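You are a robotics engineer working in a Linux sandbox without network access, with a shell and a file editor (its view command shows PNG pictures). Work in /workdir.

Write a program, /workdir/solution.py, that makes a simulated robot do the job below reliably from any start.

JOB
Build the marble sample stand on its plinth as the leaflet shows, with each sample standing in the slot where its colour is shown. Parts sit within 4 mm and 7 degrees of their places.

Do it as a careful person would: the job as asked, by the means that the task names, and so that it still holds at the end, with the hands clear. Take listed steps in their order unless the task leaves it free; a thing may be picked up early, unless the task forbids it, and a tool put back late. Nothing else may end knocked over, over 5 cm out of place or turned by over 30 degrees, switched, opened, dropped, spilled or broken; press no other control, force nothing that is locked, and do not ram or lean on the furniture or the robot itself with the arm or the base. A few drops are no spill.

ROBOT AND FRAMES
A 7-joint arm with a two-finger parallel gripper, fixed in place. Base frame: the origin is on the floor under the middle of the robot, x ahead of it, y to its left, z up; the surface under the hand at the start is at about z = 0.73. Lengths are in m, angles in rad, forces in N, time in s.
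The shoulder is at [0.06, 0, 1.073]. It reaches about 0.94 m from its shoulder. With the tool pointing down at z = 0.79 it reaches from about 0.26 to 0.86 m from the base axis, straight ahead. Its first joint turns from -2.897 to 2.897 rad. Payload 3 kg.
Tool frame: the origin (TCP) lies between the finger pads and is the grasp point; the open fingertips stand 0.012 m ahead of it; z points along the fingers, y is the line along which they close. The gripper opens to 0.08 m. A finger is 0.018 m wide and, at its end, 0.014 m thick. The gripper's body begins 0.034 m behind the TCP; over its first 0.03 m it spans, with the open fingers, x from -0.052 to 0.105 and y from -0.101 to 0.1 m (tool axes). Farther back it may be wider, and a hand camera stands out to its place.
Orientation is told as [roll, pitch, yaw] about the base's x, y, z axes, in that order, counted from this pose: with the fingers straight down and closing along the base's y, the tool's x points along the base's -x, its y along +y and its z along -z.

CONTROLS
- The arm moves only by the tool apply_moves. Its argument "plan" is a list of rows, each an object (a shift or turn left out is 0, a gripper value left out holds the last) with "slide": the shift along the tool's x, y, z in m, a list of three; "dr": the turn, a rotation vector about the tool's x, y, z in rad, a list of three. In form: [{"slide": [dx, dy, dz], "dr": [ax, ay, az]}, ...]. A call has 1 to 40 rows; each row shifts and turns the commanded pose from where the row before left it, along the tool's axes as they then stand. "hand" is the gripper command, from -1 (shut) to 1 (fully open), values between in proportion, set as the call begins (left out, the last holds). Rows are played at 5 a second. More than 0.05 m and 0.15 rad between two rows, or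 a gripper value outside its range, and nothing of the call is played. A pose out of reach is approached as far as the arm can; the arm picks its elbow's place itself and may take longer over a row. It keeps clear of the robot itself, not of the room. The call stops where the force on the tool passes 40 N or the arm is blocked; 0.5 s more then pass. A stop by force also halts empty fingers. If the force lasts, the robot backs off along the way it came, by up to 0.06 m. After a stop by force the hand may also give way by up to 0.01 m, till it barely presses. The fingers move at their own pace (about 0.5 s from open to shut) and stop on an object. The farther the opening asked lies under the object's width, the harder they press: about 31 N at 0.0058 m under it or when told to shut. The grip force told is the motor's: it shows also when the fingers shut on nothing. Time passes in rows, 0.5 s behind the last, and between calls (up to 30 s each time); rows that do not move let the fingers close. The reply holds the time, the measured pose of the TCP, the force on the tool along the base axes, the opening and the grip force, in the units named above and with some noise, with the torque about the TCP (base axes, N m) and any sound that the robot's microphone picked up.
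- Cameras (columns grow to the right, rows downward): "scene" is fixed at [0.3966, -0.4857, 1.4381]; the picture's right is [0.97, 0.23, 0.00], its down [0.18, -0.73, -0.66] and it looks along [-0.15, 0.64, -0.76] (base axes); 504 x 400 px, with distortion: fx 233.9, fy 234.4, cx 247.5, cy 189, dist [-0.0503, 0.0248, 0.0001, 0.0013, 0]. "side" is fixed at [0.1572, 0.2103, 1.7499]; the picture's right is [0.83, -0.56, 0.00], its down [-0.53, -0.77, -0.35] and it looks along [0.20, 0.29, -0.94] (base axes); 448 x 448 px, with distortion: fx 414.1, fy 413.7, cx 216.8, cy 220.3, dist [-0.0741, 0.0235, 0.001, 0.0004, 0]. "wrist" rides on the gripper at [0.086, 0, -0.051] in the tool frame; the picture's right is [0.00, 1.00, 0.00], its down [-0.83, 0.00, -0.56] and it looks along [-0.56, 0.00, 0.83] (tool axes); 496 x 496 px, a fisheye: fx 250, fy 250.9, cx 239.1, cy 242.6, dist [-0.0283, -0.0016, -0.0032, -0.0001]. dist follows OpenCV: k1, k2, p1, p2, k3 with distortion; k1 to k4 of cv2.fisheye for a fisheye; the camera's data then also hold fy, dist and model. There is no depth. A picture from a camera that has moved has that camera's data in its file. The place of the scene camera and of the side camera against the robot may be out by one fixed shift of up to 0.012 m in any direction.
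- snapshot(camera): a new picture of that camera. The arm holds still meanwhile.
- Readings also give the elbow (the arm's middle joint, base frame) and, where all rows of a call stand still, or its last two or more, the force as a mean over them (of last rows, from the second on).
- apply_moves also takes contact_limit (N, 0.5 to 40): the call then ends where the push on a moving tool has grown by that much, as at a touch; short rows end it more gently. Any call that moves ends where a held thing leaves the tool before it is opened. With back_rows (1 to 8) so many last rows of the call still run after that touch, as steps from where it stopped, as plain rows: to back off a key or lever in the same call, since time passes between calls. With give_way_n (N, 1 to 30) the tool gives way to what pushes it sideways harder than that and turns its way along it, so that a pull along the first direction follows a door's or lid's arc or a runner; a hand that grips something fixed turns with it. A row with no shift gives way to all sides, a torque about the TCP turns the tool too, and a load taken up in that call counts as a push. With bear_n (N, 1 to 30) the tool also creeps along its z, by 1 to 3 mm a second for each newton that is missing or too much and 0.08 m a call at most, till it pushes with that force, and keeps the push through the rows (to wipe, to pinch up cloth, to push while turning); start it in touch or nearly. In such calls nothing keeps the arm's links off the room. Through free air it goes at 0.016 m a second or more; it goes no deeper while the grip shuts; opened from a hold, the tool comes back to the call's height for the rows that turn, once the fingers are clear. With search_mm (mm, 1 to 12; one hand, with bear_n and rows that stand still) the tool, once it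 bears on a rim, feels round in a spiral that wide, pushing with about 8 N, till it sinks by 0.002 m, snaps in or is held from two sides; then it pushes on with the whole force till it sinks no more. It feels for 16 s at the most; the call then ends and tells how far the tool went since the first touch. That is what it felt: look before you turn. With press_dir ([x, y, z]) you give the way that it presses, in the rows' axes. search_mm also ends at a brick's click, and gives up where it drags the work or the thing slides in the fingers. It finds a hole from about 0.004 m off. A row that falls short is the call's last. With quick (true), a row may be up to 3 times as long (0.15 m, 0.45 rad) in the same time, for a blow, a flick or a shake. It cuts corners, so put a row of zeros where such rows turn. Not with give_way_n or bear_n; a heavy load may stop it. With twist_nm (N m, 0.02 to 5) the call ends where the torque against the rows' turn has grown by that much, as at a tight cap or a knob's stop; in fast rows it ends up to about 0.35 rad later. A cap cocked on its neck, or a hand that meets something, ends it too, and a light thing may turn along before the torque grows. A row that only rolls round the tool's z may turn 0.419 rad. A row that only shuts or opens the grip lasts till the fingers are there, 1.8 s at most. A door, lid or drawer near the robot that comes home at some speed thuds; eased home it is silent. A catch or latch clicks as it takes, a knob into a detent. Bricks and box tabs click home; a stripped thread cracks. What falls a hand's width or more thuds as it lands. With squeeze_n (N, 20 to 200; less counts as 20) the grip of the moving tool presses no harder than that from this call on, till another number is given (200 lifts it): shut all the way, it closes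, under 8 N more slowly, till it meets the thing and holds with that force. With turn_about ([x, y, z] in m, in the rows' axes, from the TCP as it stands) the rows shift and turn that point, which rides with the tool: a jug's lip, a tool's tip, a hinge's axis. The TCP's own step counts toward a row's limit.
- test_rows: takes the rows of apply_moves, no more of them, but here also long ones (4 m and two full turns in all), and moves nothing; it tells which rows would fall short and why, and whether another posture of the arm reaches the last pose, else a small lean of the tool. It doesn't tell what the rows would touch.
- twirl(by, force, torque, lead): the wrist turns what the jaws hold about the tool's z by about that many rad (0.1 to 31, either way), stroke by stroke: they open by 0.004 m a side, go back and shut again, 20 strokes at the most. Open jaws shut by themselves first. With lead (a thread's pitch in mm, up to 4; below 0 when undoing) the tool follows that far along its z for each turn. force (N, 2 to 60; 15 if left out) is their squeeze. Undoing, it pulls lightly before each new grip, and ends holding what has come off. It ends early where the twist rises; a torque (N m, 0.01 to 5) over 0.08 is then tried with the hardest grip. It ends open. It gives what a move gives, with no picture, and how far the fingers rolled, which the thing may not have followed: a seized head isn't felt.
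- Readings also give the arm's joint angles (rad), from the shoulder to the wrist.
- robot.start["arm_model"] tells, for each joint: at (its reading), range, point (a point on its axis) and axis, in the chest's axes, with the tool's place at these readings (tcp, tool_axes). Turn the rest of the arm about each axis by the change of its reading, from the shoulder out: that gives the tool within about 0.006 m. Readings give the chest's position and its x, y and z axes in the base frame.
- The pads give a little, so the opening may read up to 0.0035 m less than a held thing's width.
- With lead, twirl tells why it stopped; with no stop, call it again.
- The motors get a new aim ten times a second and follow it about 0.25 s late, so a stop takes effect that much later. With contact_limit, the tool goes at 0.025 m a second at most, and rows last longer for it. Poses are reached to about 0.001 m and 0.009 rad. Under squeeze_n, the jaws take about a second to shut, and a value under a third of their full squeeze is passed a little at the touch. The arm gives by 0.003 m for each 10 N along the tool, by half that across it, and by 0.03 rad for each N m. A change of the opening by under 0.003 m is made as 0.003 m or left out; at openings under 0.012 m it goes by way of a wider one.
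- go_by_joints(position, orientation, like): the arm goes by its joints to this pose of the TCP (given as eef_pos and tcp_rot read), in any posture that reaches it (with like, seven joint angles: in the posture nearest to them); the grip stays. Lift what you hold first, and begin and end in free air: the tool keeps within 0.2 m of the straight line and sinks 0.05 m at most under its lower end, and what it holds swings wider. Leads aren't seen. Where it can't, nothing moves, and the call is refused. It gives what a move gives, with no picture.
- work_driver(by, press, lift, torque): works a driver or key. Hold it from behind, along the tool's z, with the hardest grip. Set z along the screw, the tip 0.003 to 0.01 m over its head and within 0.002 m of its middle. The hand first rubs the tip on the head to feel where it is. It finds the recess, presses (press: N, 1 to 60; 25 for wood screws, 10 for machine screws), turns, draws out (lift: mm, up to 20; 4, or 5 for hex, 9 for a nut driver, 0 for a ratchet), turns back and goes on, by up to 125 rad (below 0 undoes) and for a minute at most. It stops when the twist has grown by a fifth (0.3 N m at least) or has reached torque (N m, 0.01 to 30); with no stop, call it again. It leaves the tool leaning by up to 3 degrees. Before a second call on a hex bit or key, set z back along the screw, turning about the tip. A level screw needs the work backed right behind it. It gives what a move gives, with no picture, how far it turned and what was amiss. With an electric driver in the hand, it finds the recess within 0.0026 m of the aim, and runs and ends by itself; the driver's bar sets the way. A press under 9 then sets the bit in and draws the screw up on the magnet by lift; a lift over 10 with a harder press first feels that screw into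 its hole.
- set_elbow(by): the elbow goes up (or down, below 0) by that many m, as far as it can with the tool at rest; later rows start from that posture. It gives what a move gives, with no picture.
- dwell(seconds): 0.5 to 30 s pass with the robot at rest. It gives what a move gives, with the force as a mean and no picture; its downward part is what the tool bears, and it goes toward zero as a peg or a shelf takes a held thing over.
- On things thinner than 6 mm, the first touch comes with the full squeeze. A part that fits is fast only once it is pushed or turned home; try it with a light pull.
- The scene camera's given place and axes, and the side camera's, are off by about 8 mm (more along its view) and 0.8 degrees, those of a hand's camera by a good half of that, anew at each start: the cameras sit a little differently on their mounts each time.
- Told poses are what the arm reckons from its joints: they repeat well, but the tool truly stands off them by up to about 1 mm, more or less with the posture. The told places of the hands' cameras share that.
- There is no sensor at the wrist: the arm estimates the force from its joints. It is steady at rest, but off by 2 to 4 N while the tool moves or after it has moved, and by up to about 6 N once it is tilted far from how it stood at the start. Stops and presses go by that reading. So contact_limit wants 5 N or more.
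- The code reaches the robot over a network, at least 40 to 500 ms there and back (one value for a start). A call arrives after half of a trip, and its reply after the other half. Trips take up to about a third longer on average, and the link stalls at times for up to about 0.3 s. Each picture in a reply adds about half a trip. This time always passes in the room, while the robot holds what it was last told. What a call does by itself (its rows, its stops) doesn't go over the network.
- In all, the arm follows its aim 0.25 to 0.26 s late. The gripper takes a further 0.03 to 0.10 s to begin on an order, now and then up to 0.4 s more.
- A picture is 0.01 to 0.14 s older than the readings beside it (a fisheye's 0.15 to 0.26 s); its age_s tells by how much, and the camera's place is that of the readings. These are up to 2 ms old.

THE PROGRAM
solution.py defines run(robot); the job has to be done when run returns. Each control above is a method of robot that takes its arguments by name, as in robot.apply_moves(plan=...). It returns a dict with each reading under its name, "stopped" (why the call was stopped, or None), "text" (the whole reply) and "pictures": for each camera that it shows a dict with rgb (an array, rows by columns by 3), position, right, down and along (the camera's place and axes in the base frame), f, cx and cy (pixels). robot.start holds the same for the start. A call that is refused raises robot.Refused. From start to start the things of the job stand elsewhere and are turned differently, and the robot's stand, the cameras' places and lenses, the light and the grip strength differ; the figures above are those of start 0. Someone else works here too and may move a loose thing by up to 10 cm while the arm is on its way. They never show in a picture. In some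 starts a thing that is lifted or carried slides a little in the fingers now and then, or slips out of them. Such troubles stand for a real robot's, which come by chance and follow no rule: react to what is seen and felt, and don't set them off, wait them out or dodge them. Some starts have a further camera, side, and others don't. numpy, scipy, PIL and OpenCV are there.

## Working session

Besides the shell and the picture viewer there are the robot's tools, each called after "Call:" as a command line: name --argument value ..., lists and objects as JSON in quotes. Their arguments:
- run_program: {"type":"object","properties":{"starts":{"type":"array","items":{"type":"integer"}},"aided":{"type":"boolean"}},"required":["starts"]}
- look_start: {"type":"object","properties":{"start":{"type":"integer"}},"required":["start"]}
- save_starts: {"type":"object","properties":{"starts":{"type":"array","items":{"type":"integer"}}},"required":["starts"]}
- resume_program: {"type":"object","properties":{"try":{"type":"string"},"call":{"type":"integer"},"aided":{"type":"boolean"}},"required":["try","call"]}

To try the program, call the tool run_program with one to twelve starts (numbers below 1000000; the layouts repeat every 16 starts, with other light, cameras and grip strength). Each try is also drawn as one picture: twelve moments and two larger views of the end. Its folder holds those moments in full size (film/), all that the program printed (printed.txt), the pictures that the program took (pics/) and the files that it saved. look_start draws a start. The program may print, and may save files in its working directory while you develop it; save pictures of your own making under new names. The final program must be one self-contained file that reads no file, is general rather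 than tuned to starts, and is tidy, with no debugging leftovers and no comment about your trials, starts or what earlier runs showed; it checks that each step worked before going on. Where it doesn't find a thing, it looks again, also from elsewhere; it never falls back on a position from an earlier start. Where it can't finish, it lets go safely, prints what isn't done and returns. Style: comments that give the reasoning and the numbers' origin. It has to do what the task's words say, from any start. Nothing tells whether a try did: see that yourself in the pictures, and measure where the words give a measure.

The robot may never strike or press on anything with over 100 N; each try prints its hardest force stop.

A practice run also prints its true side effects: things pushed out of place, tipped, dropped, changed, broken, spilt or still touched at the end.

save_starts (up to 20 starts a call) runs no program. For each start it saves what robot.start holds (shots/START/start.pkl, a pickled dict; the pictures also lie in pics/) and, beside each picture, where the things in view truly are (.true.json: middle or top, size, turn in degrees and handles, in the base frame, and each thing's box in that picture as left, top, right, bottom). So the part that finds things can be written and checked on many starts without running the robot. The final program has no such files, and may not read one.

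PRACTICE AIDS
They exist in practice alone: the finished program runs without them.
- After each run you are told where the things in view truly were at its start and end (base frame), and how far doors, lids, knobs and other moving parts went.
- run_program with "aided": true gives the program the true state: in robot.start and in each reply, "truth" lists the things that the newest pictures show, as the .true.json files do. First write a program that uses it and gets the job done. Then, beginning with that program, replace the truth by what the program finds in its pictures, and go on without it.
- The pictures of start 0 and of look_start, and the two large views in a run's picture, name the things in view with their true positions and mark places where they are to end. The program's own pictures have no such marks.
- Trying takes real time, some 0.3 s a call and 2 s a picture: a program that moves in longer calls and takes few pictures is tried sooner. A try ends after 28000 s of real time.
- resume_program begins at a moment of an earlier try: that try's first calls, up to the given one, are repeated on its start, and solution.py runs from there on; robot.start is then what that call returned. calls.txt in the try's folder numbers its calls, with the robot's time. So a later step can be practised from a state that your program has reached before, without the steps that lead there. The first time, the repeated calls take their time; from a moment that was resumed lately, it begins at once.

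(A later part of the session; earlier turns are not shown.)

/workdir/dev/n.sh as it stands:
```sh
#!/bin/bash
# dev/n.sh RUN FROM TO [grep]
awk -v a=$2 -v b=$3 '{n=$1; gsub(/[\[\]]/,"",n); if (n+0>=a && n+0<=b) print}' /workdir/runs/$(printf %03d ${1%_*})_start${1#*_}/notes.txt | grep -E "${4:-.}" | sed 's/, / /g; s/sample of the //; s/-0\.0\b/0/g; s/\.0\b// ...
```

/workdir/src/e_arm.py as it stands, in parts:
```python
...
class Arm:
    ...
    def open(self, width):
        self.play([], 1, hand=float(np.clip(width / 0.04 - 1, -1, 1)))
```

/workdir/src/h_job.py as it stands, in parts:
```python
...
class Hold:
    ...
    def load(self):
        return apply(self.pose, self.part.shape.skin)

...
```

```bash
cd /workdir && cat src/h_job.py
```

```text
def in_plane(shift_x, shift_z, degrees):
    """A slide between the pads (mm), with a turn about the line along which they close."""
    return np.array([shift_x * MM, 0, shift_z * MM, 0, degrees * DEG, 0])


class Hold:
    """A part in the fingers. `pose` is where it was last seen in the tool frame."""

    # The pads centre a part and square it up. In their plane it is where it stood, which is
    # known better in height than along the table.
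    SQUARED = np.array([0, 0.3 * MM, 0, 0.3 * DEG, 0, 0.3 * DEG])
    FIRM = SQUARED + in_plane(0.6, 0.4, 0.4)
    # Its weight and the rims that it meets push it up or down and turn it, but not sideways.
    SLID = SQUARED + in_plane(0.8, 10, 10)
    SLIDES = [in_plane(0, z, degrees) for z in (0, 5, 10, -5) for degrees in (0, -4, 4, -8, 8)]

    def __init__(self, part, grip, hand):
        self.part, self.grip = part, grip
        x, _, z, _, about_y, _ = as_six(inv(hand) @ part.pose @ grip.taking)
        self.pose = self.taken = shift(x, 0, z) @ turn(Y * about_y) @ inv(grip.tool)
        self.level = turn(Y * np.arctan2(-hand[2, 0], -hand[2, 2]))
        self.merit = 0.7

    def load(self):
        return apply(self.pose, self.part.shape.skin)

    def posed(self, view):
        return [(self.part.shape, view.hand @ self.pose)]

    def fit(self, view, others, sigma, span=None, start=(0,) * 6):
        shape, pose = self.part.shape, view.hand @ self.taken
        points = apply(pose, shape.core)
        points = points[view.open_to(points, others)]
        if len(points) < 4:
            raise Trouble("it is hidden in the fingers")
        tint = np.median(tint_of(log_light(sample_image(view.light, view.pixels(points)))), 0)
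        frame = view.hand @ self.level
        return Fit([view], [(shape, pose)], frame, sigma, others, span, start, tint)

    def measure(self, view, others):
        """Sees where the part is in the fingers. It may have slid, or been turned by a rim."""
        near = self.fit(view, others, self.FIRM)
        far = self.fit(view, others, self.SLID, in_plane(1, 3, 2))
        if max(near.merit, far.merit) < self.merit - 0.12:
            far = best_fit(self.fit(view, others, self.SLID, in_plane(1, 3, 2), start)
                           for start in self.SLIDES)
        note("hold", near.six / loose(1, 1, 1, 1), near.support, near.merit, round(near.count), "far", far.six[[0, 2, 4]] / [MM, MM, DEG], far.merit)
        if far.merit > near.merit + 0.15:
            self.taken = inv(view.hand) @ far.move @ view.hand @ self.taken
            near = self.fit(view, others, self.FIRM)
        if near.merit < 0.25:
            raise Trouble("it doesn't show in the fingers")
        self.pose, self.merit = inv(view.hand) @ near.move @ view.hand @ self.taken, near.merit


class Job:
    """Takes the parts one by one and puts them in, checking each step."""

    # After a part has met a rim, it is aimed to one side and the other (mm); the play is 1.5 mm.
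    # A cheek or a sample doesn't tell on which side it was stopped, so x and y take turns.
    SIDESTEPS = (0, 0.7, -0.7, 1.4, -1.4, 0, 2.1, -2.1, 0)
    DODGES = ((0, 0), (0, 0.8), (0, -0.8), (0.7, 0), (-0.7, 0), (0, 1.6), (0, -1.6), (1.3, 0),
              (-1.3, 0))

    def __init__(self, robot):
        self.arm = Arm(robot)
        self.bench = Bench(self.arm)
        self.centred = False

    @property
    def hold(self):
        return self.bench.hold

    def travel(self, target, opening=None):
        """Goes to target clear of things, setting the fingers on the way to a given opening."""
        load = self.hold and self.hold.load()
        way = self.bench.space().route(self.arm.pose, target, opening or self.arm.width, load)
        if opening and abs(opening - self.arm.width) > 2 * MM:
            if len(way) > 1:
                self.arm.go(way.pop(0), rest=0)
            self.arm.open(opening)
        self.arm.go(*way, rest=3)

    def views_from(self, poses):
        """Yields pictures from those of the poses that the hand can get to."""
        for pose in poses:
            load = self.hold and self.hold.load()
            if reachable(pose, fold=0.28) and self.bench.space().room(pose, 0.08, load) > 15 * MM:
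                try:
                    self.travel(pose, None if self.hold else 0.08)
                except Trouble:
                    self.arm.unwind()
                else:
                    yield self.bench.look()

    def views_of(self, point):
        """Yields pictures of a place on the table from several sides."""
        # No two searches get quite the same views, so what misled one needn't mislead the next.
        bearing = bearing_of(point - SHOULDER) + RANDOM.uniform(-20, 20) * DEG
        frame = shift(*point[:2], self.bench.table) @ turn(Z * (bearing - np.pi / 2))
        return self.views_from(frame @ looking_at(0, 0, 20, *spot) for spot in AROUND)

    def seek(self, part):
        """Looks for a part that isn't where it should be: close by, and then all over the bench."""
        bench, views = self.bench, []
        for view in islice(self.views_of(part.middle()), 3):
            views.append(view)
            if part.base and not bench.follow(view, part.base):
                bench.relocate(view, part.base)
            if part.base is bench.plinth and bench.confirm(view, part):
                return
        if views and bench.spot(views, part, 0.25):
            return
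        for spot in OVERVIEWS + FURTHER:
            # One far view gives a rough pose only, which close ones have to bear out.
            for view in self.views_from([bench.plinth.pose @ looking_at(*spot)]):
                last = part.pose
                if bench.spot([view], part, 1):
                    if bench.spot(list(islice(self.views_of(part.middle()), 3)), part, 0.2):
                        return
                    part.pose, part.base, part.lost = last, None, True
        raise Trouble("it can't be found")

    def take(self, part, grip):
        bench, arm = self.bench, self.arm
        self.travel(over(part.pose @ grip.taking, LIFT), grip.opening)
        view = bench.look()
        # In a holder the part has only its play; seen with the holder, it is placed much better.
        if part.base and bench.follow(view, part.base):
            fit = bench.refit([view], part, part.pose, loose(0.4, 0.2, 0.2, 0.4))
        else:
            fit = bench.refit([view], part, part.pose, loose(3, 1.5, 0.3, 2), loose(4, 0, 0, 3))
        note("colour", bench.colour_shows(view, part, fit.pose))
        if fit.merit < (0.65 if part.shape is RAIL else 0.35):
            raise Trouble("it is not where it was")
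        part.pose = fit.pose
        tool = part.pose @ grip.taking
        if arm.feel((over(tool, LIFT - 5 * MM), 2 * MM), (tool, 5 * MM), limit=10):
            raise Trouble("the hand met something on its way down")
        arm.play([tool], 2)
        note("at grip", six(inv(tool) @ arm.pose))
        hold = Hold(part, grip, arm.pose)
        arm.open(0)
        note("closed", arm.width * 1000, arm.force)
        # The pads give a little, so the opening may read up to 3.5 mm under the part's width.
        if not -4 * MM < arm.width - grip.width < 1.5 * MM:
            raise Trouble("the fingers did not close on it")
        bench.hold, part.base = hold, None
        # Gently out of its slot, which holds it by 18 mm at most.
        if arm.feel((raised(tool, 0.022), 3 * MM), limit=20):
            raise Trouble("it does not come up")
        arm.go(raised(tool, 0.05), rest=1)

    def centre_on(self, view):
        """Learns from the first part held where the fingers' middle is, across the picture."""
        fit = self.hold.fit(view, self.bench.standing(), Hold.FIRM + np.r_[3 * MM * Y, 0, 0, 0],
                            np.r_[3 * MM * Y, 0, 0, 0])
        note("centre", fit.six / loose(1, 1, 1, 1), fit.merit)
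        if fit.merit > 0.6:
            self.arm.remount(-fit.six[1] * Y)
            view.hand, self.centred = view.hand @ shift(y=fit.six[1]), True

    def holding(self):
        return self.hold and self.arm.width > self.hold.grip.width - 4 * MM

    def see_hold(self):
        """Takes a picture, and sees in it where the part is in the fingers."""
        if not self.holding():
            raise Trouble("it has slipped out")
        view = self.bench.look()
        if not self.centred:
            self.centre_on(view)
        self.hold.measure(view, self.bench.standing())
        return view

    def sight(self, hosts=False):
        """Sees the held part and the stand in one picture. Gives the part's pose."""
        bench, view = self.bench, self.see_hold()
        held = self.hold.posed(view)
        if not bench.follow(view, bench.plinth, held):
            return None
        # The parts that will carry it may have shifted in their own play.
        for host, _ in self.hold.part.seats * hosts:
            if host.base:
                fit = bench.refit([view], host, host.pose, loose(0.5, 0.05, 0.1, 0.3), held=held)
                if fit.merit > 0.55 and fit.count > 15:
                    host.pose = fit.pose
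        return held[0][1]

    def come_over(self, part):
        """Brings the held part over its seat, and finds the stand again if that has been moved."""
        self.see_hold()
        for _ in range(2):
            self.travel(raised(part.goal(), SINK[part.shape] + 0.02) @ inv(self.hold.pose))
            if self.sight(hosts=True) is not None:
                return
            for view in islice(self.views_of(self.bench.plinth.middle()), 1):
                self.bench.relocate(view, self.bench.plinth, self.hold.posed(view))
        raise Trouble("the stand is not where it was")

    def line_up(self, part, hover):
        """Holds the part at a pose counted from its place. Gives how much too high it ends up."""
        wanted = apply(hover, CORNERS[part.shape]) - CORNERS[part.shape]
        # The arm lands within about 0.3 mm, so a closer landing is waited for a few times only.
        for allowed in (0.45, 0.5, 0.6, 0.7, 0.8, 1.0, 1.5):
            self.arm.settle(part.goal() @ hover @ inv(self.hold.pose))
            pose = self.sight()
            if pose is not None:
                misses = part.misses(pose) - wanted
                note("off", misses.mean(0) * 1000, np.abs(misses[:, :2]).max(0) * 1000)
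                if np.abs(misses[:, :2]).max() < allowed * MM:
                    return misses[:, 2].mean()
        raise Trouble("it can't be lined up with its seat")

    def lower(self, part, dodge, force):
        """One try at putting the held part in. Gives its corners' heights over the floor."""
        arm, dodge, short = self.arm, shift(*np.array(dodge) * MM), self.hold.grip.short
        hover, *way = [dodge @ pose for pose in WAYS_IN[part.shape]]
        too_high = self.line_up(part, hover)
        goal = part.goal()
        tool = inv(hover) @ inv(goal) @ arm.target
        # Aimed 2 mm past the floor, it is pressed home.
        for k, pose in enumerate(way + [raised(dodge, short or -2 * MM)]):
            if arm.feel((goal @ raised(pose, -too_high) @ tool, 1.2 * MM), limit=force) and k == 0:
                break
        if part.shape is SAMPLE:
            if part.misses(arm.pose @ self.hold.pose)[:, 2].mean() > max(short + MM, 5 * MM):
                note("search")
                # It rests on the rim, so the slot is felt for.
                arm.bear([], 2, search_mm=3)
        # A part that rests on a rim by one end turns in the fingers and is hardly felt.
        pose = self.sight()
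        return part.misses(arm.pose @ self.hold.pose if pose is None else pose)[:, 2]

    def put_in(self, part):
        short, stops = self.hold.grip.short, [0, 0]
        self.come_over(part)
        for attempt, dodge in enumerate(self.DODGES):
            if part.shape in NOTCH:
                dodge = [self.SIDESTEPS[n] for n in stops]
            heights = self.lower(part, dodge, 7 + attempt)
            note("down", part.name, bool(self.arm.stopped), heights * 1000, dodge, self.arm.force)
            if heights.max() < (short + 1.5 * MM if short else 3 * MM):
                break
            # In its seats but short by a notch's depth, a part has missed along its length.
            if part.shape in NOTCH:
                stops[int(abs(heights.max() - SINK[part.shape] + NOTCH[part.shape]) < 3 * MM)] += 1
            self.arm.go(raised(self.arm.pose, SINK[part.shape] + 5 * MM - heights.min()),
                        spacing=5 * MM)
        else:
            raise Trouble("it does not go in")
        self.release(part.goal())
        part.base = self.bench.plinth
        view = self.bench.look()
        if not (self.bench.follow(view, part.base) and self.bench.confirm(view, part)):
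            self.seek(part)

    def release(self, place):
        """Opens the fingers by 3 mm a side and draws them up."""
        hold, self.bench.hold = self.hold, None
        hold.part.pose, hold.part.lost = place, True
        self.arm.open(hold.grip.release)
        self.arm.go(over(self.arm.pose, LIFT + 5 * MM), spacing=0.015)

    def set_down(self, place):
        """Puts the held part down. It may have slid, so the table is felt for."""
        arm, tool = self.arm, place @ inv(self.hold.pose)
        self.travel(raised(tool, 0.035))
        if not self.holding():
            raise Trouble("it has slipped out")
        if not arm.feel((raised(tool, 0.012), 2.5 * MM), (raised(tool, -0.012), 1.2 * MM), limit=8):
            raise Trouble("the table was not felt under it")
        note("set down", (arm.pose[2, 3] - tool[2, 3]) * 1000, bool(arm.stopped))
        self.release(place)

    def drag(self, part):
        """Draws a part that can't be gripped into the open, with the shut fingers pressed on it."""
        arm, bench = self.arm, self.bench
        tool, way = bench.space(part).way_out(part, apply(bench.plinth.pose, -0.2 * Y))
        note("drag", part.name, six(tool @ DOWN), six(way))
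        self.travel(raised(tool, LIFT), MM)
        if not arm.feel((raised(tool, 8 * MM), 2.5 * MM), (raised(tool, -8 * MM), 1.2 * MM)):
            raise Trouble("it is not where it was")
        arm.bear([arm.target] * 4 + between(arm.target, way @ arm.target, 4 * MM))
        part.pose, part.lost = way @ part.pose, True
        arm.go(raised(arm.pose, LIFT), spacing=0.015)

    def let_go(self):
        """Frees the hand after a trouble: what it still holds is put down on the table."""
        arm, bench, hold = self.arm, self.bench, self.hold
        if self.holding():
            # It may sit in a slot, and not as was thought, so it first goes straight up.
            if bench.space().room(arm.pose, arm.width, hold.load()) < 15 * MM:
                arm.feel((over(arm.pose, 0.05), 4 * MM), limit=20)
            space, part, to_tool = bench.space(), hold.part, inv(hold.pose)
            places = (place for rest in RESTS[part.shape]
                      for place in space.ways_down(part, to_tool, hold.grip.release,
                                                   bench.free_places(part, rest)))
            for place in islice(places, 0, 12, 4):
                with suppress(Trouble):
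                    return self.set_down(place)
        if self.holding():
            arm.feel((raised(arm.pose, bench.table - arm.pose[2, 3]), 2 * MM), limit=8)
            return self.release(arm.pose @ hold.pose)
        if hold:
            # It has fallen from the hand.
            bench.hold, height = None, apply(arm.pose, hold.load())[:, 2].min() - bench.table
            hold.part.pose = raised(arm.pose @ hold.pose, -height)
        if bench.space().room(arm.pose, arm.width) < 10 * MM:
            arm.open(arm.width + 6 * MM)
            arm.go(over(arm.pose, LIFT), spacing=0.015)

    def build(self, part):
        """Brings one part into the stand, whatever has become of it. False if that fails."""
        bench, troubles = self.bench, 0
        for _ in range(12):
            grip = None
            self.arm.unwind()
            try:
                if part.lost:
                    self.seek(part)
                if part.base is bench.plinth:
                    return True
                if any(other.rests_on(part) for other in bench.group(bench.plinth)):
                    raise Trouble("it is out of place, but other parts stand on it")
                grip, place = bench.plan(part)
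                if grip is None:
                    self.drag(part)
                    continue
                note("grip", part.name, grip.cost, six(grip.tool @ DOWN), six(grip.rock)[3], grip.short * 1000, np.array(wrist(part.pose @ grip.taking)), place is not None and six(place))
                self.take(part, grip)
                if place is None:
                    self.put_in(part)
                else:
                    self.set_down(place)
            except Trouble as trouble:
                print(f"The {part.name}: {trouble}.")
                note("TROUBLE", part.name, trouble, (self.arm.stopped or "")[:60], self.arm.width * 1000)
                with suppress(Trouble):
                    self.let_go()
                part.lost = True
                part.failed_grips += [grip] if grip else []
                # With no grip to try, one more look is all that can help.
                troubles += grip is None
                if troubles == 2:
                    break
        return part not in self.missing()

    def inspect(self):
        """Looks at the stand from the front and both sides. Parts not seen in it count as lost."""
        bench = self.bench
        doubtful = [part for part in bench.parts if part.base is bench.plinth]
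        for view in self.views_from(bench.plinth.pose @ looking_at(*spot) for spot in INSPECTION):
            if not bench.follow(view, bench.plinth):
                bench.relocate(view, bench.plinth)
            doubtful = [part for part in doubtful if not bench.confirm(view, part)]
            if not doubtful:
                break
        for part in doubtful:
            part.lost = True

    def missing(self):
        bench = self.bench
        return [part for part in bench.parts if part.lost or part.base is not bench.plinth]

    def do(self, picture):
        self.bench.survey(picture)
        for _ in range(3):
            # A sample that can't be got at may be easier once the others have left the rack.
            for part in self.missing():
                if not self.build(part) and part.shape is not SAMPLE:
                    raise Trouble(f"the {part.name} could not be put in")
            self.inspect()
            if not self.missing():
                return
        raise Trouble("not all of the parts could be put in")


def run(robot):
    job = Job(robot)
    try:
        job.do(robot.start["pictures"]["wrist"])
        print("The stand is built, and every part was seen in its place.")
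    except (Trouble, robot.Refused) as trouble:
        with suppress(Trouble, robot.Refused):
            job.let_go()
        left = ", ".join(part.name for part in job.missing()) or "all of the parts"
        print(f"Stopped, since {trouble}. Not in place: {left}.")
```

```bash
cd /workdir && cat build.py && cat dev/spot1.py && python build.py dev && time python dev/spot1.py runs/025_start162 398 2>&1 | tail -20 | cut -c1-200
```

```text
"""python build.py dev [extra.py] | final"""
import glob,sys,re
src=''.join(open(f).read() for f in sorted(glob.glob('/workdir/src/[a-y]_*.py')))
if sys.argv[1]=='dev':
    for f in sys.argv[2:]: src+='\n'+open(f).read()
    src+=open('/workdir/dev/harness.py').read()
else:
    src=re.sub(r'(?m)^ *note\(.*\n','',src)
    assert 'note(' not in src
compile(src,'solution.py','exec')
open('/workdir/solution.py','w').write(src)
print(len(src.splitlines()),'lines')
import sys; A=sys.argv[1:]; sys.argv=['x']
exec(open('/workdir/dev/spots.py').read().split("if __name__")[0])
def note(*a): print(' '.join(str(np.round(x, 2).tolist()) if isinstance(x, (np.ndarray, float)) else str(x) for x in a)) if a[0] in('spot','found') else 0
for name,s,b,vs,part,t in cases(A[0],want=lambda s:s['i']==int(A[1])):
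    print(t)
    clues=[Clues(v,part,b.others(part),b.table) for v in vs]
    b.spot(vs,part,max(.2,s['radius']))
    ims=[overlay(v,[(part.shape,part.pose)],b.standing(part),sc=2,pad=30) for v in vs]
    for c in clues:
        p=c.view.pixels(apply(part.pose,part.shape.corners));a=(p.min(0)-30).clip(0).astype(int);e=(p.max(0)+30).astype(int)
        im=np.dstack([np.abs(c.edges[1])*200,c.sign*127+128,c.sign*127+128]).clip(0,255).astype(np.uint8)[a[1]:e[1],a[0]:e[0]][::-1,::-1]
        if im.size: ims.append(cv2.resize(im,None,fx=2,fy=2))
    sheet(ims,'/workdir/pics/t.png',1600)
2078 lines
real	0m0.673s
user	0m0.692s
sys	0m0.067s
```

```bash
cd /workdir && cat dev/calib_test.py && cat dev/harness.py
```

```text
exec(open('/workdir/dev/lib.py').read())
import time
N=[];note=lambda *a:N.append(a);six=lambda p:(as_six(p)/loose(1,1,1,1)).round(1)
rng=np.random.default_rng(int(sys.argv[1]));sc=float(sys.argv[2])
for d in sys.argv[3:]:
    d=glob.glob('/workdir/runs/'+d)[0];L=pickle.load(open(d+'/log.pkl','rb'))
    add=step(rng.normal(0,1,6)*loose(3.5,7,.3,.3)*sc)
    def pic(p):
        p=dict(p);told=np.eye(4);told[:3,:3]=np.c_[p['right'],p['down'],p['along']];told[:3,3]=p['position'];told=told@add
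        p['right'],p['down'],p['along']=told[:3,:3].T;p['position']=told[:3,3]
        if p['rgb'].ndim<3: p['rgb']=cv2.imdecode(p['rgb'],1)
        return p
    pics=[pic(L[0][2]['pictures']['wrist'])]+[pic(r['pictures']['wrist']) for n,k,r in L if n=='snapshot'][:12]
    k=open(d+'/notes.txt').read().count('] plinth [')
    class FA:
        def look(s,p=None):
            v=View(p or pics[s.i],.08,HERE);s.i+=1;return v
        def go(s,*a,**k):pass
    a=FA();a.i=0;a.pose=shift(*L[0][2]['eef_pos']);b=Bench(a);del N[:];t=time.time()
    try:
        rough=b.find_plinth(pics[0]);a.i=k
        e,p=calibrate([b.look() for _ in range(8)],rough)
        print(d[-12:],'add',six(add),[(n[1],round(n[4],2)) for n in N if n[0]=='calib'],six(e),six(add@e),(p[:3,3]*1000).round(1),'%.0fs'%(time.time()-t),flush=True)
    except Trouble as e: print(d,six(add),e,N)


# ---- dev harness (never in the final file)
import pickle as _pickle, time as _time, traceback as _tb
_run = run
class _Spy:
    def __init__(s, robot):
        s._r = robot; s.start = robot.start; s.Refused = robot.Refused; s.log = [('start', {}, robot.start)]
    def __getattr__(s, name):
        f = getattr(s._r, name)
        def call(**k):
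            r = f(**k)
            q = dict(r)
            if q.get('pictures'):
                q['pictures'] = {c: dict(p, rgb=cv2.imencode('.png', np.asarray(p['rgb'], np.uint8))[1]) for c, p in q['pictures'].items()}
            s.log.append((name, k, q))
            return r
        return call
_notes = []
def note(*a):
    _notes.append('[%d] ' % (len(_spy.log) - 1) + ' '.join(str(np.round(x, 2).tolist()) if isinstance(x, (np.ndarray, float)) else str(x) for x in a))
def six(p):
    s = as_six(p); return np.r_[s[:3] / MM, s[3:] / DEG].round(2)
_spots = []; _spot, _like, _look = Bench.spot, like, Arm.look
def like(tone, scatter):
    f = _like(tone, scatter); f.args = (tone, scatter); return f
def _newlook(self, picture=None):
    v = _look(self, picture); v.idx = len(_spy.log) - 1; return v
def _newspot(self, views, part, radius):
    _spots.append(dict(i=len(_spy.log) - 1, part=part.name, radius=radius, table=self.table,
        views=[(v.idx, v.camera.copy(), v.hand.copy(), v.hand_boxes, v.table) for v in views],
        things=[(t.name, t.pose.copy(), t.base and t.base.name, t.lost, getattr(t.looks, 'args', None), t.home and t.home[1]) for t in self.things]))
    return _spot(self, views, part, radius)
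Bench.spot, Arm.look = _newspot, _newlook
_holds = []; _measure = Hold.measure
_shapes = dict(PLINTH=PLINTH, RAIL=RAIL, RACK=RACK, CHEEK_HOLDER=CHEEK_HOLDER, CHEEK=CHEEK, HEADER=HEADER, SAMPLE=SAMPLE, LEAFLET=LEAFLET)
def _sname(sh): return [k for k, v in _shapes.items() if v is sh][0]
def _newmeasure(self, view, others):
    v = view
    rec = dict(i=v.idx, view=(v.idx, v.camera.copy(), v.hand.copy(), v.hand_boxes, v.table), part=self.part.name, shape=_sname(self.part.shape),
        taken=self.taken.copy(), level=self.level.copy(), merit=self.merit, others=[(_sname(s), p.copy()) for s, p in others])
    _holds.append(rec)
    _measure(self, view, others)
    rec['pose'], rec['after'] = self.pose.copy(), self.merit
Hold.measure = _newmeasure
def run(robot):
    del _spots[:], _holds[:]
    global _spy
    _spy = _Spy(robot); del _notes[:]
    t = _time.process_time()
    try:
        _run(_spy)
    except Exception:
        note(_tb.format_exc()); print(_tb.format_exc()[-600:])
    finally:
        note('cpu', _time.process_time() - t)
        _pickle.dump(_spy.log, open('log.pkl', 'wb'))
        _pickle.dump(_spots, open('spots.pkl', 'wb'))
        _pickle.dump(_holds, open('holds.pkl', 'wb'))
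        open('notes.txt', 'w').write('\n'.join(_notes) + '\n')
```

```bash
cd /workdir && python - <<'E'
import pickle
for s in pickle.load(open('runs/025_start162/spots.pkl','rb')): print(s['i'],s['part'],s['radius'],len(s['views']))
E
sed -n 1,40p dev/spots.py
```

```text
213 centre sample of the front row 0.25 3
312 left sample of the back row 0.25 3
368 centre sample of the back row 0.25 3
398 centre sample of the back row 0.25 3
400 centre sample of the back row 1 1
406 centre sample of the back row 0.2 3
408 centre sample of the back row 1 1
410 centre sample of the back row 1 1
412 centre sample of the back row 0.2 1
414 centre sample of the back row 1 1
420 centre sample of the back row 0.2 3
422 centre sample of the back row 1 1
428 centre sample of the back row 0.2 3
430 centre sample of the back row 1 1
436 centre sample of the back row 0.2 3
438 centre sample of the back row 1 1
440 centre sample of the back row 1 1
446 centre sample of the back row 0.25 3
448 centre sample of the back row 1 1
454 centre sample of the back row 0.2 3
456 centre sample of the back row 1 1
458 centre sample of the back row 1 1
464 centre sample of the back row 0.2 3
466 centre sample of the back row 1 1
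468 centre sample of the back row 1 1
474 centre sample of the back row 0.2 3
476 centre sample of the back row 1 1
482 centre sample of the back row 0.2 3
484 centre sample of the back row 1 1
486 centre sample of the back row 1 1
492 centre sample of the back row 0.2 3
500 centre sample of the back row 0.25 3
502 centre sample of the back row 1 1
508 centre sample of the back row 0.2 3
510 centre sample of the back row 1 1
512 centre sample of the back row 1 1
514 centre sample of the back row 0.2 1
516 centre sample of the back row 1 1
522 centre sample of the back row 0.2 3
524 centre sample of the back row 1 1
530 centre sample of the back row 0.2 3
532 centre sample of the back row 1 1
538 centre sample of the back row 0.2 3
540 centre sample of the back row 1 1
549 centre sample of the back row 0.2 3
551 centre sample of the back row 1 1
557 centre sample of the back row 0.25 3
559 centre sample of the back row 1 1
565 centre sample of the back row 0.2 3
567 centre sample of the back row 1 1
569 centre sample of the back row 1 1
575 centre sample of the back row 0.2 3
577 centre sample of the back row 1 1
583 centre sample of the back row 0.2 3
585 centre sample of the back row 1 1
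591 centre sample of the back row 0.2 3
593 centre sample of the back row 1 1
599 centre sample of the back row 0.2 3
601 centre sample of the back row 1 1
610 centre sample of the back row 0.2 3
612 centre sample of the back row 1 1
618 centre sample of the back row 0.2 3
626 centre sample of the back row 0.25 3
628 centre sample of the back row 1 1
630 centre sample of the back row 1 1
636 centre sample of the back row 0.2 3
638 centre sample of the back row 1 1
640 centre sample of the back row 0.2 1
642 centre sample of the back row 1 1
648 centre sample of the back row 0.2 3
650 centre sample of the back row 1 1
656 centre sample of the back row 0.2 3
658 centre sample of the back row 1 1
664 centre sample of the back row 0.2 3
666 centre sample of the back row 1 1
668 centre sample of the back row 1 1
674 centre sample of the back row 0.2 3
680 centre sample of the back row 0.25 3
# re-runs the dumped searches for lost parts with the present code and compares with the truth
import sys;ARGS=sys.argv[1:]
exec(open('/workdir/dev/lib.py').read())
import time,collections
cv2.setNumThreads(1)
note=lambda *a:None
TN={CHEEK:'stepped',RAIL:'slotted',HEADER:'header',SAMPLE:'marble sample'}
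def cases(pat,most=99,share=(0,1),want=lambda s:True):
  n=0
  for d in sorted(glob.glob('/workdir/runs/%s*/spots.pkl'%pat)):
    S=[s for s in pickle.load(open(d,'rb')) if want(s)]
    if not S: continue
    L=pickle.load(open(d.replace('spots','log'),'rb'));seen=collections.Counter()
    for s in S:
        b=Bench(None);b.table=s['table'];b.plinth=Part('p',PLINTH,HERE,None)
        old=colour_at,match_colours,note;g=globals();g['colour_at']=lambda *a:np.zeros(3);g['match_colours']=lambda *a:(range(9),1);g['note']=lambda *a:None
        b.list_parts([],*[HERE]*5);g['colour_at'],g['match_colours'],g['note']=old;b.plinth.name='plinth';b.plinth.looks=GREEN_STONE
        by={t.name:t for t in b.things}
        for nm,pose,base,lost,args,home in s['things']:
            t=by[nm];t.pose=pose;t.base=by.get(base);t.lost=lost
            if args: t.looks=like(args[0]-(.25*Z if t.shape is SAMPLE and d<'/workdir/runs/022' else 0),args[1])
            if home is not None: t.home=(t.home[0],home)
        part=by[s['part']];T=[t for k in range(s['i'],s['i']-7,-1) for t in L[k][2].get('truth',[]) if TN[part.shape] in t['name']]
        away=lambda t:min([np.linalg.norm(o.middle()-t['centre']) for o in b.others(part) if o.shape is part.shape]+[1])
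        T=[t for t in T if away(t)>.012];t=T[0] if T else None
        key=t and tuple(np.round(t['centre'],2));seen[key]+=1
        if seen[key]>most: continue
        n+=1
        if n%share[1]!=share[0]: continue
        vs=[]
        for idx,cam,hand,boxes,tab in s['views']:
            p=dict(L[idx][2]['pictures']['wrist']);p['rgb']=cv2.imdecode(p['rgb'],1);v=View(p,.08,HERE);v.camera,v.hand,v.hand_boxes,v.table=cam,hand,boxes,tab;vs.append(v)
        yield d.split('/')[-2],s,b,vs,part,t
if __name__=='__main__':
  share=tuple(map(int,ARGS[0].split('/')));kind=ARGS[1]
  for pat in ARGS[2:]:
    for name,s,b,vs,part,t in cases(pat,2,share,lambda s:len(s['views'])>1 and (kind=='all' or kind in s['part'])):
        t0=time.time();ok=b.spot(vs,part,max(s['radius'],.2))
        e=np.linalg.norm(part.middle()-t['centre'])*1000 if t else -1
        print(name,s['i'],part.name.split()[-1 if part.shape is not SAMPLE else 1],len(vs),'OK ' if ok and 0<=e<3.5 else 'MISS' if not ok else 'WRONG','%.1f'%e,'m%.2f'%getattr(b,'best',0),t and (t['name'].split()[0],t['centre'],t['yaw'],t['tilt']),'tilt %.0f'%np.degrees(np.arccos(part.pose[2,2])),part.base and part.base.name,'%.0fs'%(time.time()-t0),flush=True)
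```

```bash
cd /workdir && time python dev/calib_test.py 1 1.5 '025_start16[0]' '025_start161' '025_start164' '025_start169' '025_start170' '025_start171' 2>&1 | cut -c1-260
```

```text
025_start160 add [ 1.8  4.3  3.5 -0.6  0.4  0.2] [(8, np.float64(0.55)), (8, np.float64(0.55)), (8, np.float64(0.55))] [-0.2  0.6 -7.1  0.3 -0.   0.2] [ 1.6  4.8 -3.7 -0.2  0.4  0.4] [423.3 563.2 752.1] 3s
025_start161 add [-2.8  3.1  3.8  0.1  0.   0.2] [(8, np.float64(0.65)), (8, np.float64(0.65)), (8, np.float64(0.65))] [ 4.6 -8.2 -7.5 -0.2  0.4  0.2] [ 1.8 -5.2 -3.7 -0.   0.4  0.4] [ 647.3 -100.5  752.1] 3s
025_start164 add [-3.9 -0.9 -5.1  0.3  0.  -0.1] [(8, np.float64(0.6)), (8, np.float64(0.6)), (8, np.float64(0.6))] [ 4.9  3.   6.6 -0.4 -0.1 -0.1] [ 1.   2.1  1.6 -0.1 -0.1 -0.2] [648.6   1.1 752.8] 3s
025_start169 add [-4.1 -1.4  0.1 -0.1  0.6  0.5] [(5, np.float64(3.56)), (8, np.float64(1.03)), (8, np.float64(1.03))] [  6.7  10.1 -15.1   0.2  -0.2  -1.3] [  2.4   8.8 -15.1   0.    0.4  -0.8] [648.9   0.4 752.7] 3s
025_start170 add [-14.2  -9.9  -1.8  -0.2   0.1   0.1] [(6, np.float64(0.68)), (8, np.float64(0.65)), (8, np.float64(0.65))] [10.5 11.6 -4.9  0.3  0.3 -0.4] [-3.7  1.7 -6.8  0.1  0.4 -0.3] [563.  422.4 751.6] 3s
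025_start171 add [11.1 -5.8 -4.   0.9  0.3  0.3] [(8, np.float64(0.72)), (8, np.float64(0.71)), (8, np.float64(0.71))] [-7.7 11.8  8.6 -1.2 -0.3 -0.5] [ 3.4  5.7  4.8 -0.3  0.  -0.2] [647.8 101.1 751.9] 3s
real	0m24.044s
user	0m25.550s
sys	0m0.537s
```

```bash
cd /workdir && time python dev/spot1.py 025_start162 398 2>&1 | tail -12 | cut -c1-220; W=160 dev/n.sh 25_162 368 400 'confirm|found|down|TROUBLE|follow|grip' | tail -30
```

```text
{'name': 'pink marble sample', 'centre': [0.683, -0.05, 0.849], 'size': [0.05, 0.012, 0.05], 'yaw': -90.0, 'tilt': 0, 'foot_top_z': [0.824, 0.874]}
spot centre sample of the back row 0.59 0.44 [682.83, -49.58, 824.47, 1.28, -0.42, -89.58] -10.92
spot centre sample of the back row 0.59 0.44 [682.85, -49.55, 824.45, 1.35, -0.39, -89.57] -10.93
spot centre sample of the back row 0.59 0.44 [682.84, -49.55, 824.45, 1.33, -0.39, -89.57] -10.93
found centre sample of the back row 0.39 0.59 plinth [681.79, -49.56, 825.75, 0.76, -0.7, -89.58] [681.39, -49.58, 850.74]
[368] found centre back row 0.47 0.72 rack [591.28 338.28 737.09 0.06 0.01 -94.73] [591.27 338.27 762.09]
[368] grip centre back row 8.3 [0 0 55 0 0 90] 0 8.3 [0.55 0.6 0.65] False
[371] follow rack [0.4 -0.36 0.27 -0.18 0.19 0.06] 0.74 0.72 149
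[373] at grip [0.2 -0.45 -0.12 0.24 -0.09 -0.03]
[379] follow plinth [0.12 0.29 -0.23 -0.1 -0.11 -0.04] 0.61 0.55 714
[381] follow plinth [-0.14 0.17 -0.01 0.11 0.01 -0.05] 0.6 0.54 711
[383] follow plinth [-0.08 -0.03 0.51 0.14 0.05 -0.03] 0.61 0.54 710
[385] follow plinth [0.17 0.09 0.04 0.15 0.03 -0.02] 0.61 0.53 708
[387] follow plinth [0.13 -0.23 0.06 0.1 -0.01 0.03] 0.6 0.52 706
[389] TROUBLE centre back row it has slipped out  0
[400] found centre back row 0.35 0.62 None [739.28 -43 744.83 -35.32 36.44 -80.48] [757.37 -42.59 762.08]
real	0m22.861s
user	0m24.815s
sys	0m1.079s
```

Call:
run_program --starts '[169,55,162,100,172,173]' --aided true

```text
start 169: the program ran to its end; ended at 597 s after 345 calls; force stops 0; side effects: none; picture: runs/026_start169/film.png
truly, at the start (base frame, m): stepped cheek middle [0.809, -0.176, 0.823], turned -91.0 degrees; stepped cheek middle [0.808, -0.242, 0.823], turned -91.0 degrees; slotted rail middle [0.386, -0.285, 0.742], turned -44.0 degrees; slotted rail middle [0.625, -0.274, 0.742], turned -98.0 degrees; header sign middle [0.704, 0.331, 0.759], turned -85.0 degrees; black marble sample middle [0.59, 0.321, 0.761], turned -85.0 degrees; yellow marble sample middle [0.652, 0.244, 0.761], turned -85.0 degrees; green marble sample middle [0.637, 0.407, 0.761], turned -85.0 degrees; red marble sample middle [0.645, 0.326, 0.761], turned -85.0 degrees; white marble sample middle [0.543, 0.234, 0.761], turned -85.0 degrees; blue marble sample middle [0.535, 0.316, 0.761], turned -85.0 degrees; brown marble sample middle [0.597, 0.239, 0.761], turned -85.0 degrees; pink marble sample middle [0.528, 0.397, 0.761], turned -85.0 degrees; grey marble sample middle [0.582, 0.402, 0.761], turned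 -85.0 degrees; stand plinth middle [0.648, 0.0, 0.741], turned -90.0 degrees; sample holder middle [0.62, 0.323, 0.739], turned -85.0 degrees
truly, at the end (base frame, m): stepped cheek middle [0.668, 0.104, 0.823], turned -90.0 degrees; stepped cheek middle [0.669, -0.104, 0.823], turned -90.0 degrees; slotted rail middle [0.636, 0.0, 0.782], turned 90.0 degrees; slotted rail middle [0.682, 0.0, 0.824], turned -90.0 degrees; header sign middle [0.715, 0.0, 0.903], turned -90.0 degrees; black marble sample middle [0.589, 0.062, 0.765], turned -90.0 degrees; yellow marble sample middle [0.59, 0.0, 0.765], turned -90.0 degrees; green marble sample middle [0.59, -0.062, 0.765], turned -90.0 degrees; red marble sample middle [0.636, 0.062, 0.807], turned -90.0 degrees; white marble sample middle [0.636, 0.0, 0.807], turned -89.0 degrees; blue marble sample middle [0.637, -0.062, 0.807], turned -89.0 degrees; brown marble sample middle [0.681, 0.062, 0.849], turned -89.0 degrees; pink marble sample middle [0.682, 0.0, 0.849], turned -89.0 degrees; grey marble sample middle [0.682, -0.062, 0.849], turned -90.0 degrees; stand plinth middle [0.648, 0.0, 0.741], turned -90.0 degrees; sample holder middle [0.62, 0.323, 0.739], turned -85.0 degrees
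The left sample of the front row: the arm was stopped on its way (stopped in row 10: the held thing left the tool; the commanded pose is now the measured one).
The stand is built, and every part was seen in its place.

start 55: the program ran to its end; ended at 535 s after 345 calls; force stops 0; side effects: none; picture: runs/026_start55/film.png
truly, at the start (base frame, m): stepped cheek middle [0.733, 0.453, 0.823], turned -49.0 degrees; stepped cheek middle [0.777, 0.403, 0.823], turned -49.0 degrees; slotted rail middle [0.495, 0.212, 0.742], turned -18.0 degrees; slotted rail middle [0.69, 0.274, 0.742], turned -57.0 degrees; header sign middle [0.265, 0.714, 0.759], turned -41.0 degrees; black marble sample middle [0.189, 0.627, 0.761], turned -41.0 degrees; yellow marble sample middle [0.287, 0.614, 0.761], turned -41.0 degrees; green marble sample middle [0.164, 0.723, 0.761], turned -41.0 degrees; red marble sample middle [0.225, 0.669, 0.761], turned -41.0 degrees; white marble sample middle [0.214, 0.532, 0.761], turned -41.0 degrees; blue marble sample middle [0.153, 0.586, 0.761], turned -41.0 degrees; brown marble sample middle [0.25, 0.573, 0.761], turned -41.0 degrees; pink marble sample middle [0.091, 0.641, 0.761], turned -41.0 degrees; grey marble sample middle [0.128, 0.682, 0.761], turned -41.0 degrees; stand plinth middle [0.494, 0.494, 0.741], turned -45.0 degrees
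truly, at the end (base frame, m): stepped cheek middle [0.434, 0.581, 0.823], turned -45.0 degrees; stepped cheek middle [0.581, 0.434, 0.823], turned -45.0 degrees; slotted rail middle [0.485, 0.485, 0.782], turned -45.0 degrees; slotted rail middle [0.517, 0.517, 0.824], turned -45.0 degrees; header sign middle [0.54, 0.54, 0.903], turned -45.0 degrees; black marble sample middle [0.409, 0.496, 0.765], turned -45.0 degrees; yellow marble sample middle [0.452, 0.452, 0.765], turned -45.0 degrees; green marble sample middle [0.497, 0.409, 0.765], turned -46.0 degrees; red marble sample middle [0.442, 0.528, 0.807], turned -45.0 degrees; white marble sample middle [0.485, 0.485, 0.807], turned -45.0 degrees; blue marble sample middle [0.529, 0.441, 0.807], turned -45.0 degrees; brown marble sample middle [0.474, 0.561, 0.849], turned -44.0 degrees; pink marble sample middle [0.517, 0.517, 0.849], turned -45.0 degrees; grey marble sample middle [0.561, 0.474, 0.849], turned -45.0 degrees; stand plinth middle [0.494, 0.494, 0.741], turned -45.0 degrees; sample holder middle [0.209, 0.65, 0.739], turned -41.0 degrees
Looking again, since the rail was not found.
The stand is built, and every part was seen in its place.

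start 162: the program ran to its end; ended at 593 s after 370 calls; force stops 0; side effects: none; picture: runs/026_start162/film.png
truly, at the start (base frame, m): stepped cheek middle [0.857, -0.198, 0.823], turned -117.0 degrees; stepped cheek middle [0.827, -0.257, 0.823], turned -117.0 degrees; slotted rail middle [0.417, -0.071, 0.742], turned 59.0 degrees; slotted rail middle [0.659, -0.316, 0.742], turned -121.0 degrees; header sign middle [0.755, 0.243, 0.759], turned -95.0 degrees; black marble sample middle [0.64, 0.252, 0.761], turned -95.0 degrees; yellow marble sample middle [0.688, 0.166, 0.761], turned -95.0 degrees; green marble sample middle [0.702, 0.329, 0.761], turned -95.0 degrees; red marble sample middle [0.695, 0.248, 0.761], turned -95.0 degrees; white marble sample middle [0.578, 0.175, 0.761], turned -95.0 degrees; blue marble sample middle [0.585, 0.257, 0.761], turned -95.0 degrees; brown marble sample middle [0.633, 0.171, 0.761], turned -95.0 degrees; pink marble sample middle [0.592, 0.339, 0.761], turned -95.0 degrees; grey marble sample middle [0.647, 0.334, 0.761], turned -95.0 degrees; stand plinth middle [0.648, -0.05, 0.741], turned -90.0 degrees
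truly, at the end (base frame, m): stepped cheek middle [0.668, 0.054, 0.823], turned -90.0 degrees; stepped cheek middle [0.668, -0.154, 0.823], turned -90.0 degrees; slotted rail middle [0.636, -0.05, 0.782], turned 90.0 degrees; slotted rail middle [0.682, -0.05, 0.824], turned -90.0 degrees; header sign middle [0.715, -0.05, 0.903], turned -90.0 degrees; black marble sample middle [0.591, 0.011, 0.765], turned -90.0 degrees; yellow marble sample middle [0.59, -0.05, 0.765], turned -90.0 degrees; green marble sample middle [0.589, -0.112, 0.765], turned -90.0 degrees; red marble sample middle [0.636, 0.011, 0.807], turned -89.0 degrees; white marble sample middle [0.636, -0.05, 0.807], turned -90.0 degrees; blue marble sample middle [0.636, -0.112, 0.807], turned -89.0 degrees; brown marble sample middle [0.682, 0.013, 0.849], turned -90.0 degrees; pink marble sample middle [0.682, -0.05, 0.849], turned -89.0 degrees; grey marble sample middle [0.682, -0.112, 0.849], turned -90.0 degrees; stand plinth middle [0.648, -0.05, 0.741], turned -90.0 degrees; sample holder middle [0.67, 0.25, 0.739], turned -95.0 degrees
The stand is built, and every part was seen in its place.

start 100: the program ran to its end; ended at 537 s after 341 calls; force stops 0; side effects: none; picture: runs/026_start100/film.png
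truly, at the start (base frame, m): stepped cheek middle [0.761, -0.191, 0.823], turned -94.0 degrees; stepped cheek middle [0.756, -0.257, 0.823], turned -94.0 degrees; slotted rail middle [0.513, -0.162, 0.742], turned 2.0 degrees; slotted rail middle [0.512, -0.351, 0.742], turned 1.0 degrees; header sign middle [0.744, 0.289, 0.759], turned -104.0 degrees; black marble sample middle [0.633, 0.317, 0.761], turned -104.0 degrees; yellow marble sample middle [0.666, 0.224, 0.761], turned -104.0 degrees; green marble sample middle [0.706, 0.383, 0.761], turned -104.0 degrees; red marble sample middle [0.686, 0.304, 0.761], turned -104.0 degrees; white marble sample middle [0.56, 0.251, 0.761], turned -104.0 degrees; blue marble sample middle [0.58, 0.33, 0.761], turned -104.0 degrees; brown marble sample middle [0.613, 0.238, 0.761], turned -104.0 degrees; pink marble sample middle [0.599, 0.41, 0.761], turned -104.0 degrees; grey marble sample middle [0.653, 0.397, 0.761], turned -104.0 degrees; stand plinth middle [0.648, 0.0, 0.741], turned -90.0 degrees; cheek holder middle [0.759, -0.224, 0.742], turned -94.0 degrees
truly, at the end (base frame, m): stepped cheek middle [0.668, 0.104, 0.823], turned -90.0 degrees; stepped cheek middle [0.668, -0.104, 0.823], turned -90.0 degrees; slotted rail middle [0.681, -0.001, 0.824], turned 90.0 degrees; slotted rail middle [0.635, -0.001, 0.782], turned 90.0 degrees; header sign middle [0.714, -0.001, 0.903], turned -90.0 degrees; black marble sample middle [0.59, 0.062, 0.765], turned -90.0 degrees; yellow marble sample middle [0.59, 0.0, 0.765], turned -91.0 degrees; green marble sample middle [0.59, -0.062, 0.765], turned -90.0 degrees; red marble sample middle [0.635, 0.061, 0.807], turned -90.0 degrees; white marble sample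 middle [0.635, 0.0, 0.807], turned -89.0 degrees; blue marble sample middle [0.635, -0.063, 0.807], turned -90.0 degrees; brown marble sample middle [0.681, 0.061, 0.849], turned -90.0 degrees; pink marble sample middle [0.681, 0.0, 0.849], turned -90.0 degrees; grey marble sample middle [0.681, -0.062, 0.849], turned -90.0 degrees; stand plinth middle [0.648, 0.0, 0.741], turned -90.0 degrees; cheek holder middle [0.759, -0.224, 0.742], turned -94.0 degrees
The stand is built, and every part was seen in its place.

start 172: the program ran to its end; ended at 516 s after 350 calls; force stops 0; side effects: none; picture: runs/026_start172/film.png
truly, at the start (base frame, m): stepped cheek middle [0.642, 0.513, 0.823], turned -63.0 degrees; stepped cheek middle [0.672, 0.455, 0.823], turned -63.0 degrees; slotted rail middle [0.29, 0.353, 0.742], turned -105.0 degrees; slotted rail middle [0.581, 0.317, 0.742], turned -60.0 degrees; header sign middle [0.241, 0.792, 0.759], turned -39.0 degrees; black marble sample middle [0.169, 0.703, 0.761], turned -39.0 degrees; yellow marble sample middle [0.267, 0.694, 0.761], turned -39.0 degrees; green marble sample middle [0.14, 0.797, 0.761], turned -39.0 degrees; red marble sample middle [0.203, 0.745, 0.761], turned -39.0 degrees; white marble sample middle [0.198, 0.608, 0.761], turned -39.0 degrees; blue marble sample middle [0.134, 0.66, 0.761], turned -39.0 degrees; brown marble sample middle [0.232, 0.651, 0.761], turned -39.0 degrees; pink marble sample middle [0.07, 0.712, 0.761], turned -39.0 degrees; grey marble sample middle [0.105, 0.754, 0.761], turned -39.0 degrees; black coupler middle [0.787, 0.112, 0.738], turned 45.0 degrees
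truly, at the end (base frame, m): stepped cheek middle [0.363, 0.652, 0.823], turned -45.0 degrees; stepped cheek middle [0.51, 0.505, 0.823], turned -45.0 degrees; slotted rail middle [0.414, 0.556, 0.782], turned -45.0 degrees; slotted rail middle [0.446, 0.588, 0.824], turned -45.0 degrees; header sign middle [0.47, 0.611, 0.903], turned -45.0 degrees; black marble sample middle [0.339, 0.567, 0.765], turned -45.0 degrees; yellow marble sample middle [0.381, 0.523, 0.765], turned -45.0 degrees; green marble sample middle [0.426, 0.479, 0.765], turned -45.0 degrees; red marble sample middle [0.37, 0.599, 0.807], turned -45.0 degrees; white marble sample middle [0.414, 0.555, 0.807], turned -45.0 degrees; blue marble sample middle [0.458, 0.512, 0.807], turned -45.0 degrees; brown marble sample middle [0.403, 0.631, 0.849], turned -45.0 degrees; pink marble sample middle [0.446, 0.588, 0.849], turned -45.0 degrees; grey marble sample middle [0.49, 0.545, 0.849], turned -45.0 degrees; stand plinth middle [0.423, 0.564, 0.741], turned -45.0 degrees; sample holder middle [0.188, 0.726, 0.739], turned -39.0 degrees
The stand is built, and every part was seen in its place.

start 173: the program ran to its end; ended at 489 s after 341 calls; force stops 0; side effects: none; picture: runs/026_start173/film.png
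truly, at the start (base frame, m): stepped cheek middle [0.717, -0.32, 0.823], turned -92.0 degrees; stepped cheek middle [0.714, -0.386, 0.823], turned -92.0 degrees; slotted rail middle [0.486, -0.117, 0.742], turned 96.0 degrees; slotted rail middle [0.503, -0.38, 0.742], turned 104.0 degrees; header sign middle [0.717, 0.168, 0.759], turned -114.0 degrees; black marble sample middle [0.611, 0.214, 0.761], turned -114.0 degrees; yellow marble sample middle [0.629, 0.117, 0.761], turned -114.0 degrees; green marble sample middle [0.695, 0.267, 0.761], turned -114.0 degrees; red marble sample middle [0.662, 0.192, 0.761], turned -114.0 degrees; white marble sample middle [0.528, 0.161, 0.761], turned -114.0 degrees; blue marble sample middle [0.561, 0.236, 0.761], turned -114.0 degrees; brown marble sample middle [0.578, 0.139, 0.761], turned -114.0 degrees; pink marble sample middle [0.594, 0.311, 0.761], turned -114.0 degrees; grey marble sample middle [0.644, 0.289, 0.761], turned -114.0 degrees; stand plinth middle [0.648, -0.1, 0.741], turned -90.0 degrees
truly, at the end (base frame, m): stepped cheek middle [0.667, 0.004, 0.823], turned -90.0 degrees; stepped cheek middle [0.668, -0.204, 0.823], turned -90.0 degrees; slotted rail middle [0.635, -0.1, 0.782], turned 90.0 degrees; slotted rail middle [0.681, -0.1, 0.824], turned 90.0 degrees; header sign middle [0.714, -0.1, 0.903], turned -90.0 degrees; black marble sample middle [0.59, -0.038, 0.765], turned -90.0 degrees; yellow marble sample middle [0.59, -0.1, 0.765], turned -90.0 degrees; green marble sample middle [0.59, -0.162, 0.765], turned -90.0 degrees; red marble sample middle [0.635, -0.038, 0.807], turned -90.0 degrees; white marble sample middle [0.635, -0.1, 0.807], turned -90.0 degrees; blue marble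 sample middle [0.635, -0.162, 0.807], turned -90.0 degrees; brown marble sample middle [0.681, -0.038, 0.849], turned -90.0 degrees; pink marble sample middle [0.681, -0.1, 0.849], turned -89.0 degrees; grey marble sample middle [0.681, -0.162, 0.849], turned -89.0 degrees; stand plinth middle [0.648, -0.1, 0.741], turned -90.0 degrees; sample holder middle [0.639, 0.202, 0.739], turned -114.0 degrees
The stand is built, and every part was seen in its place.
```

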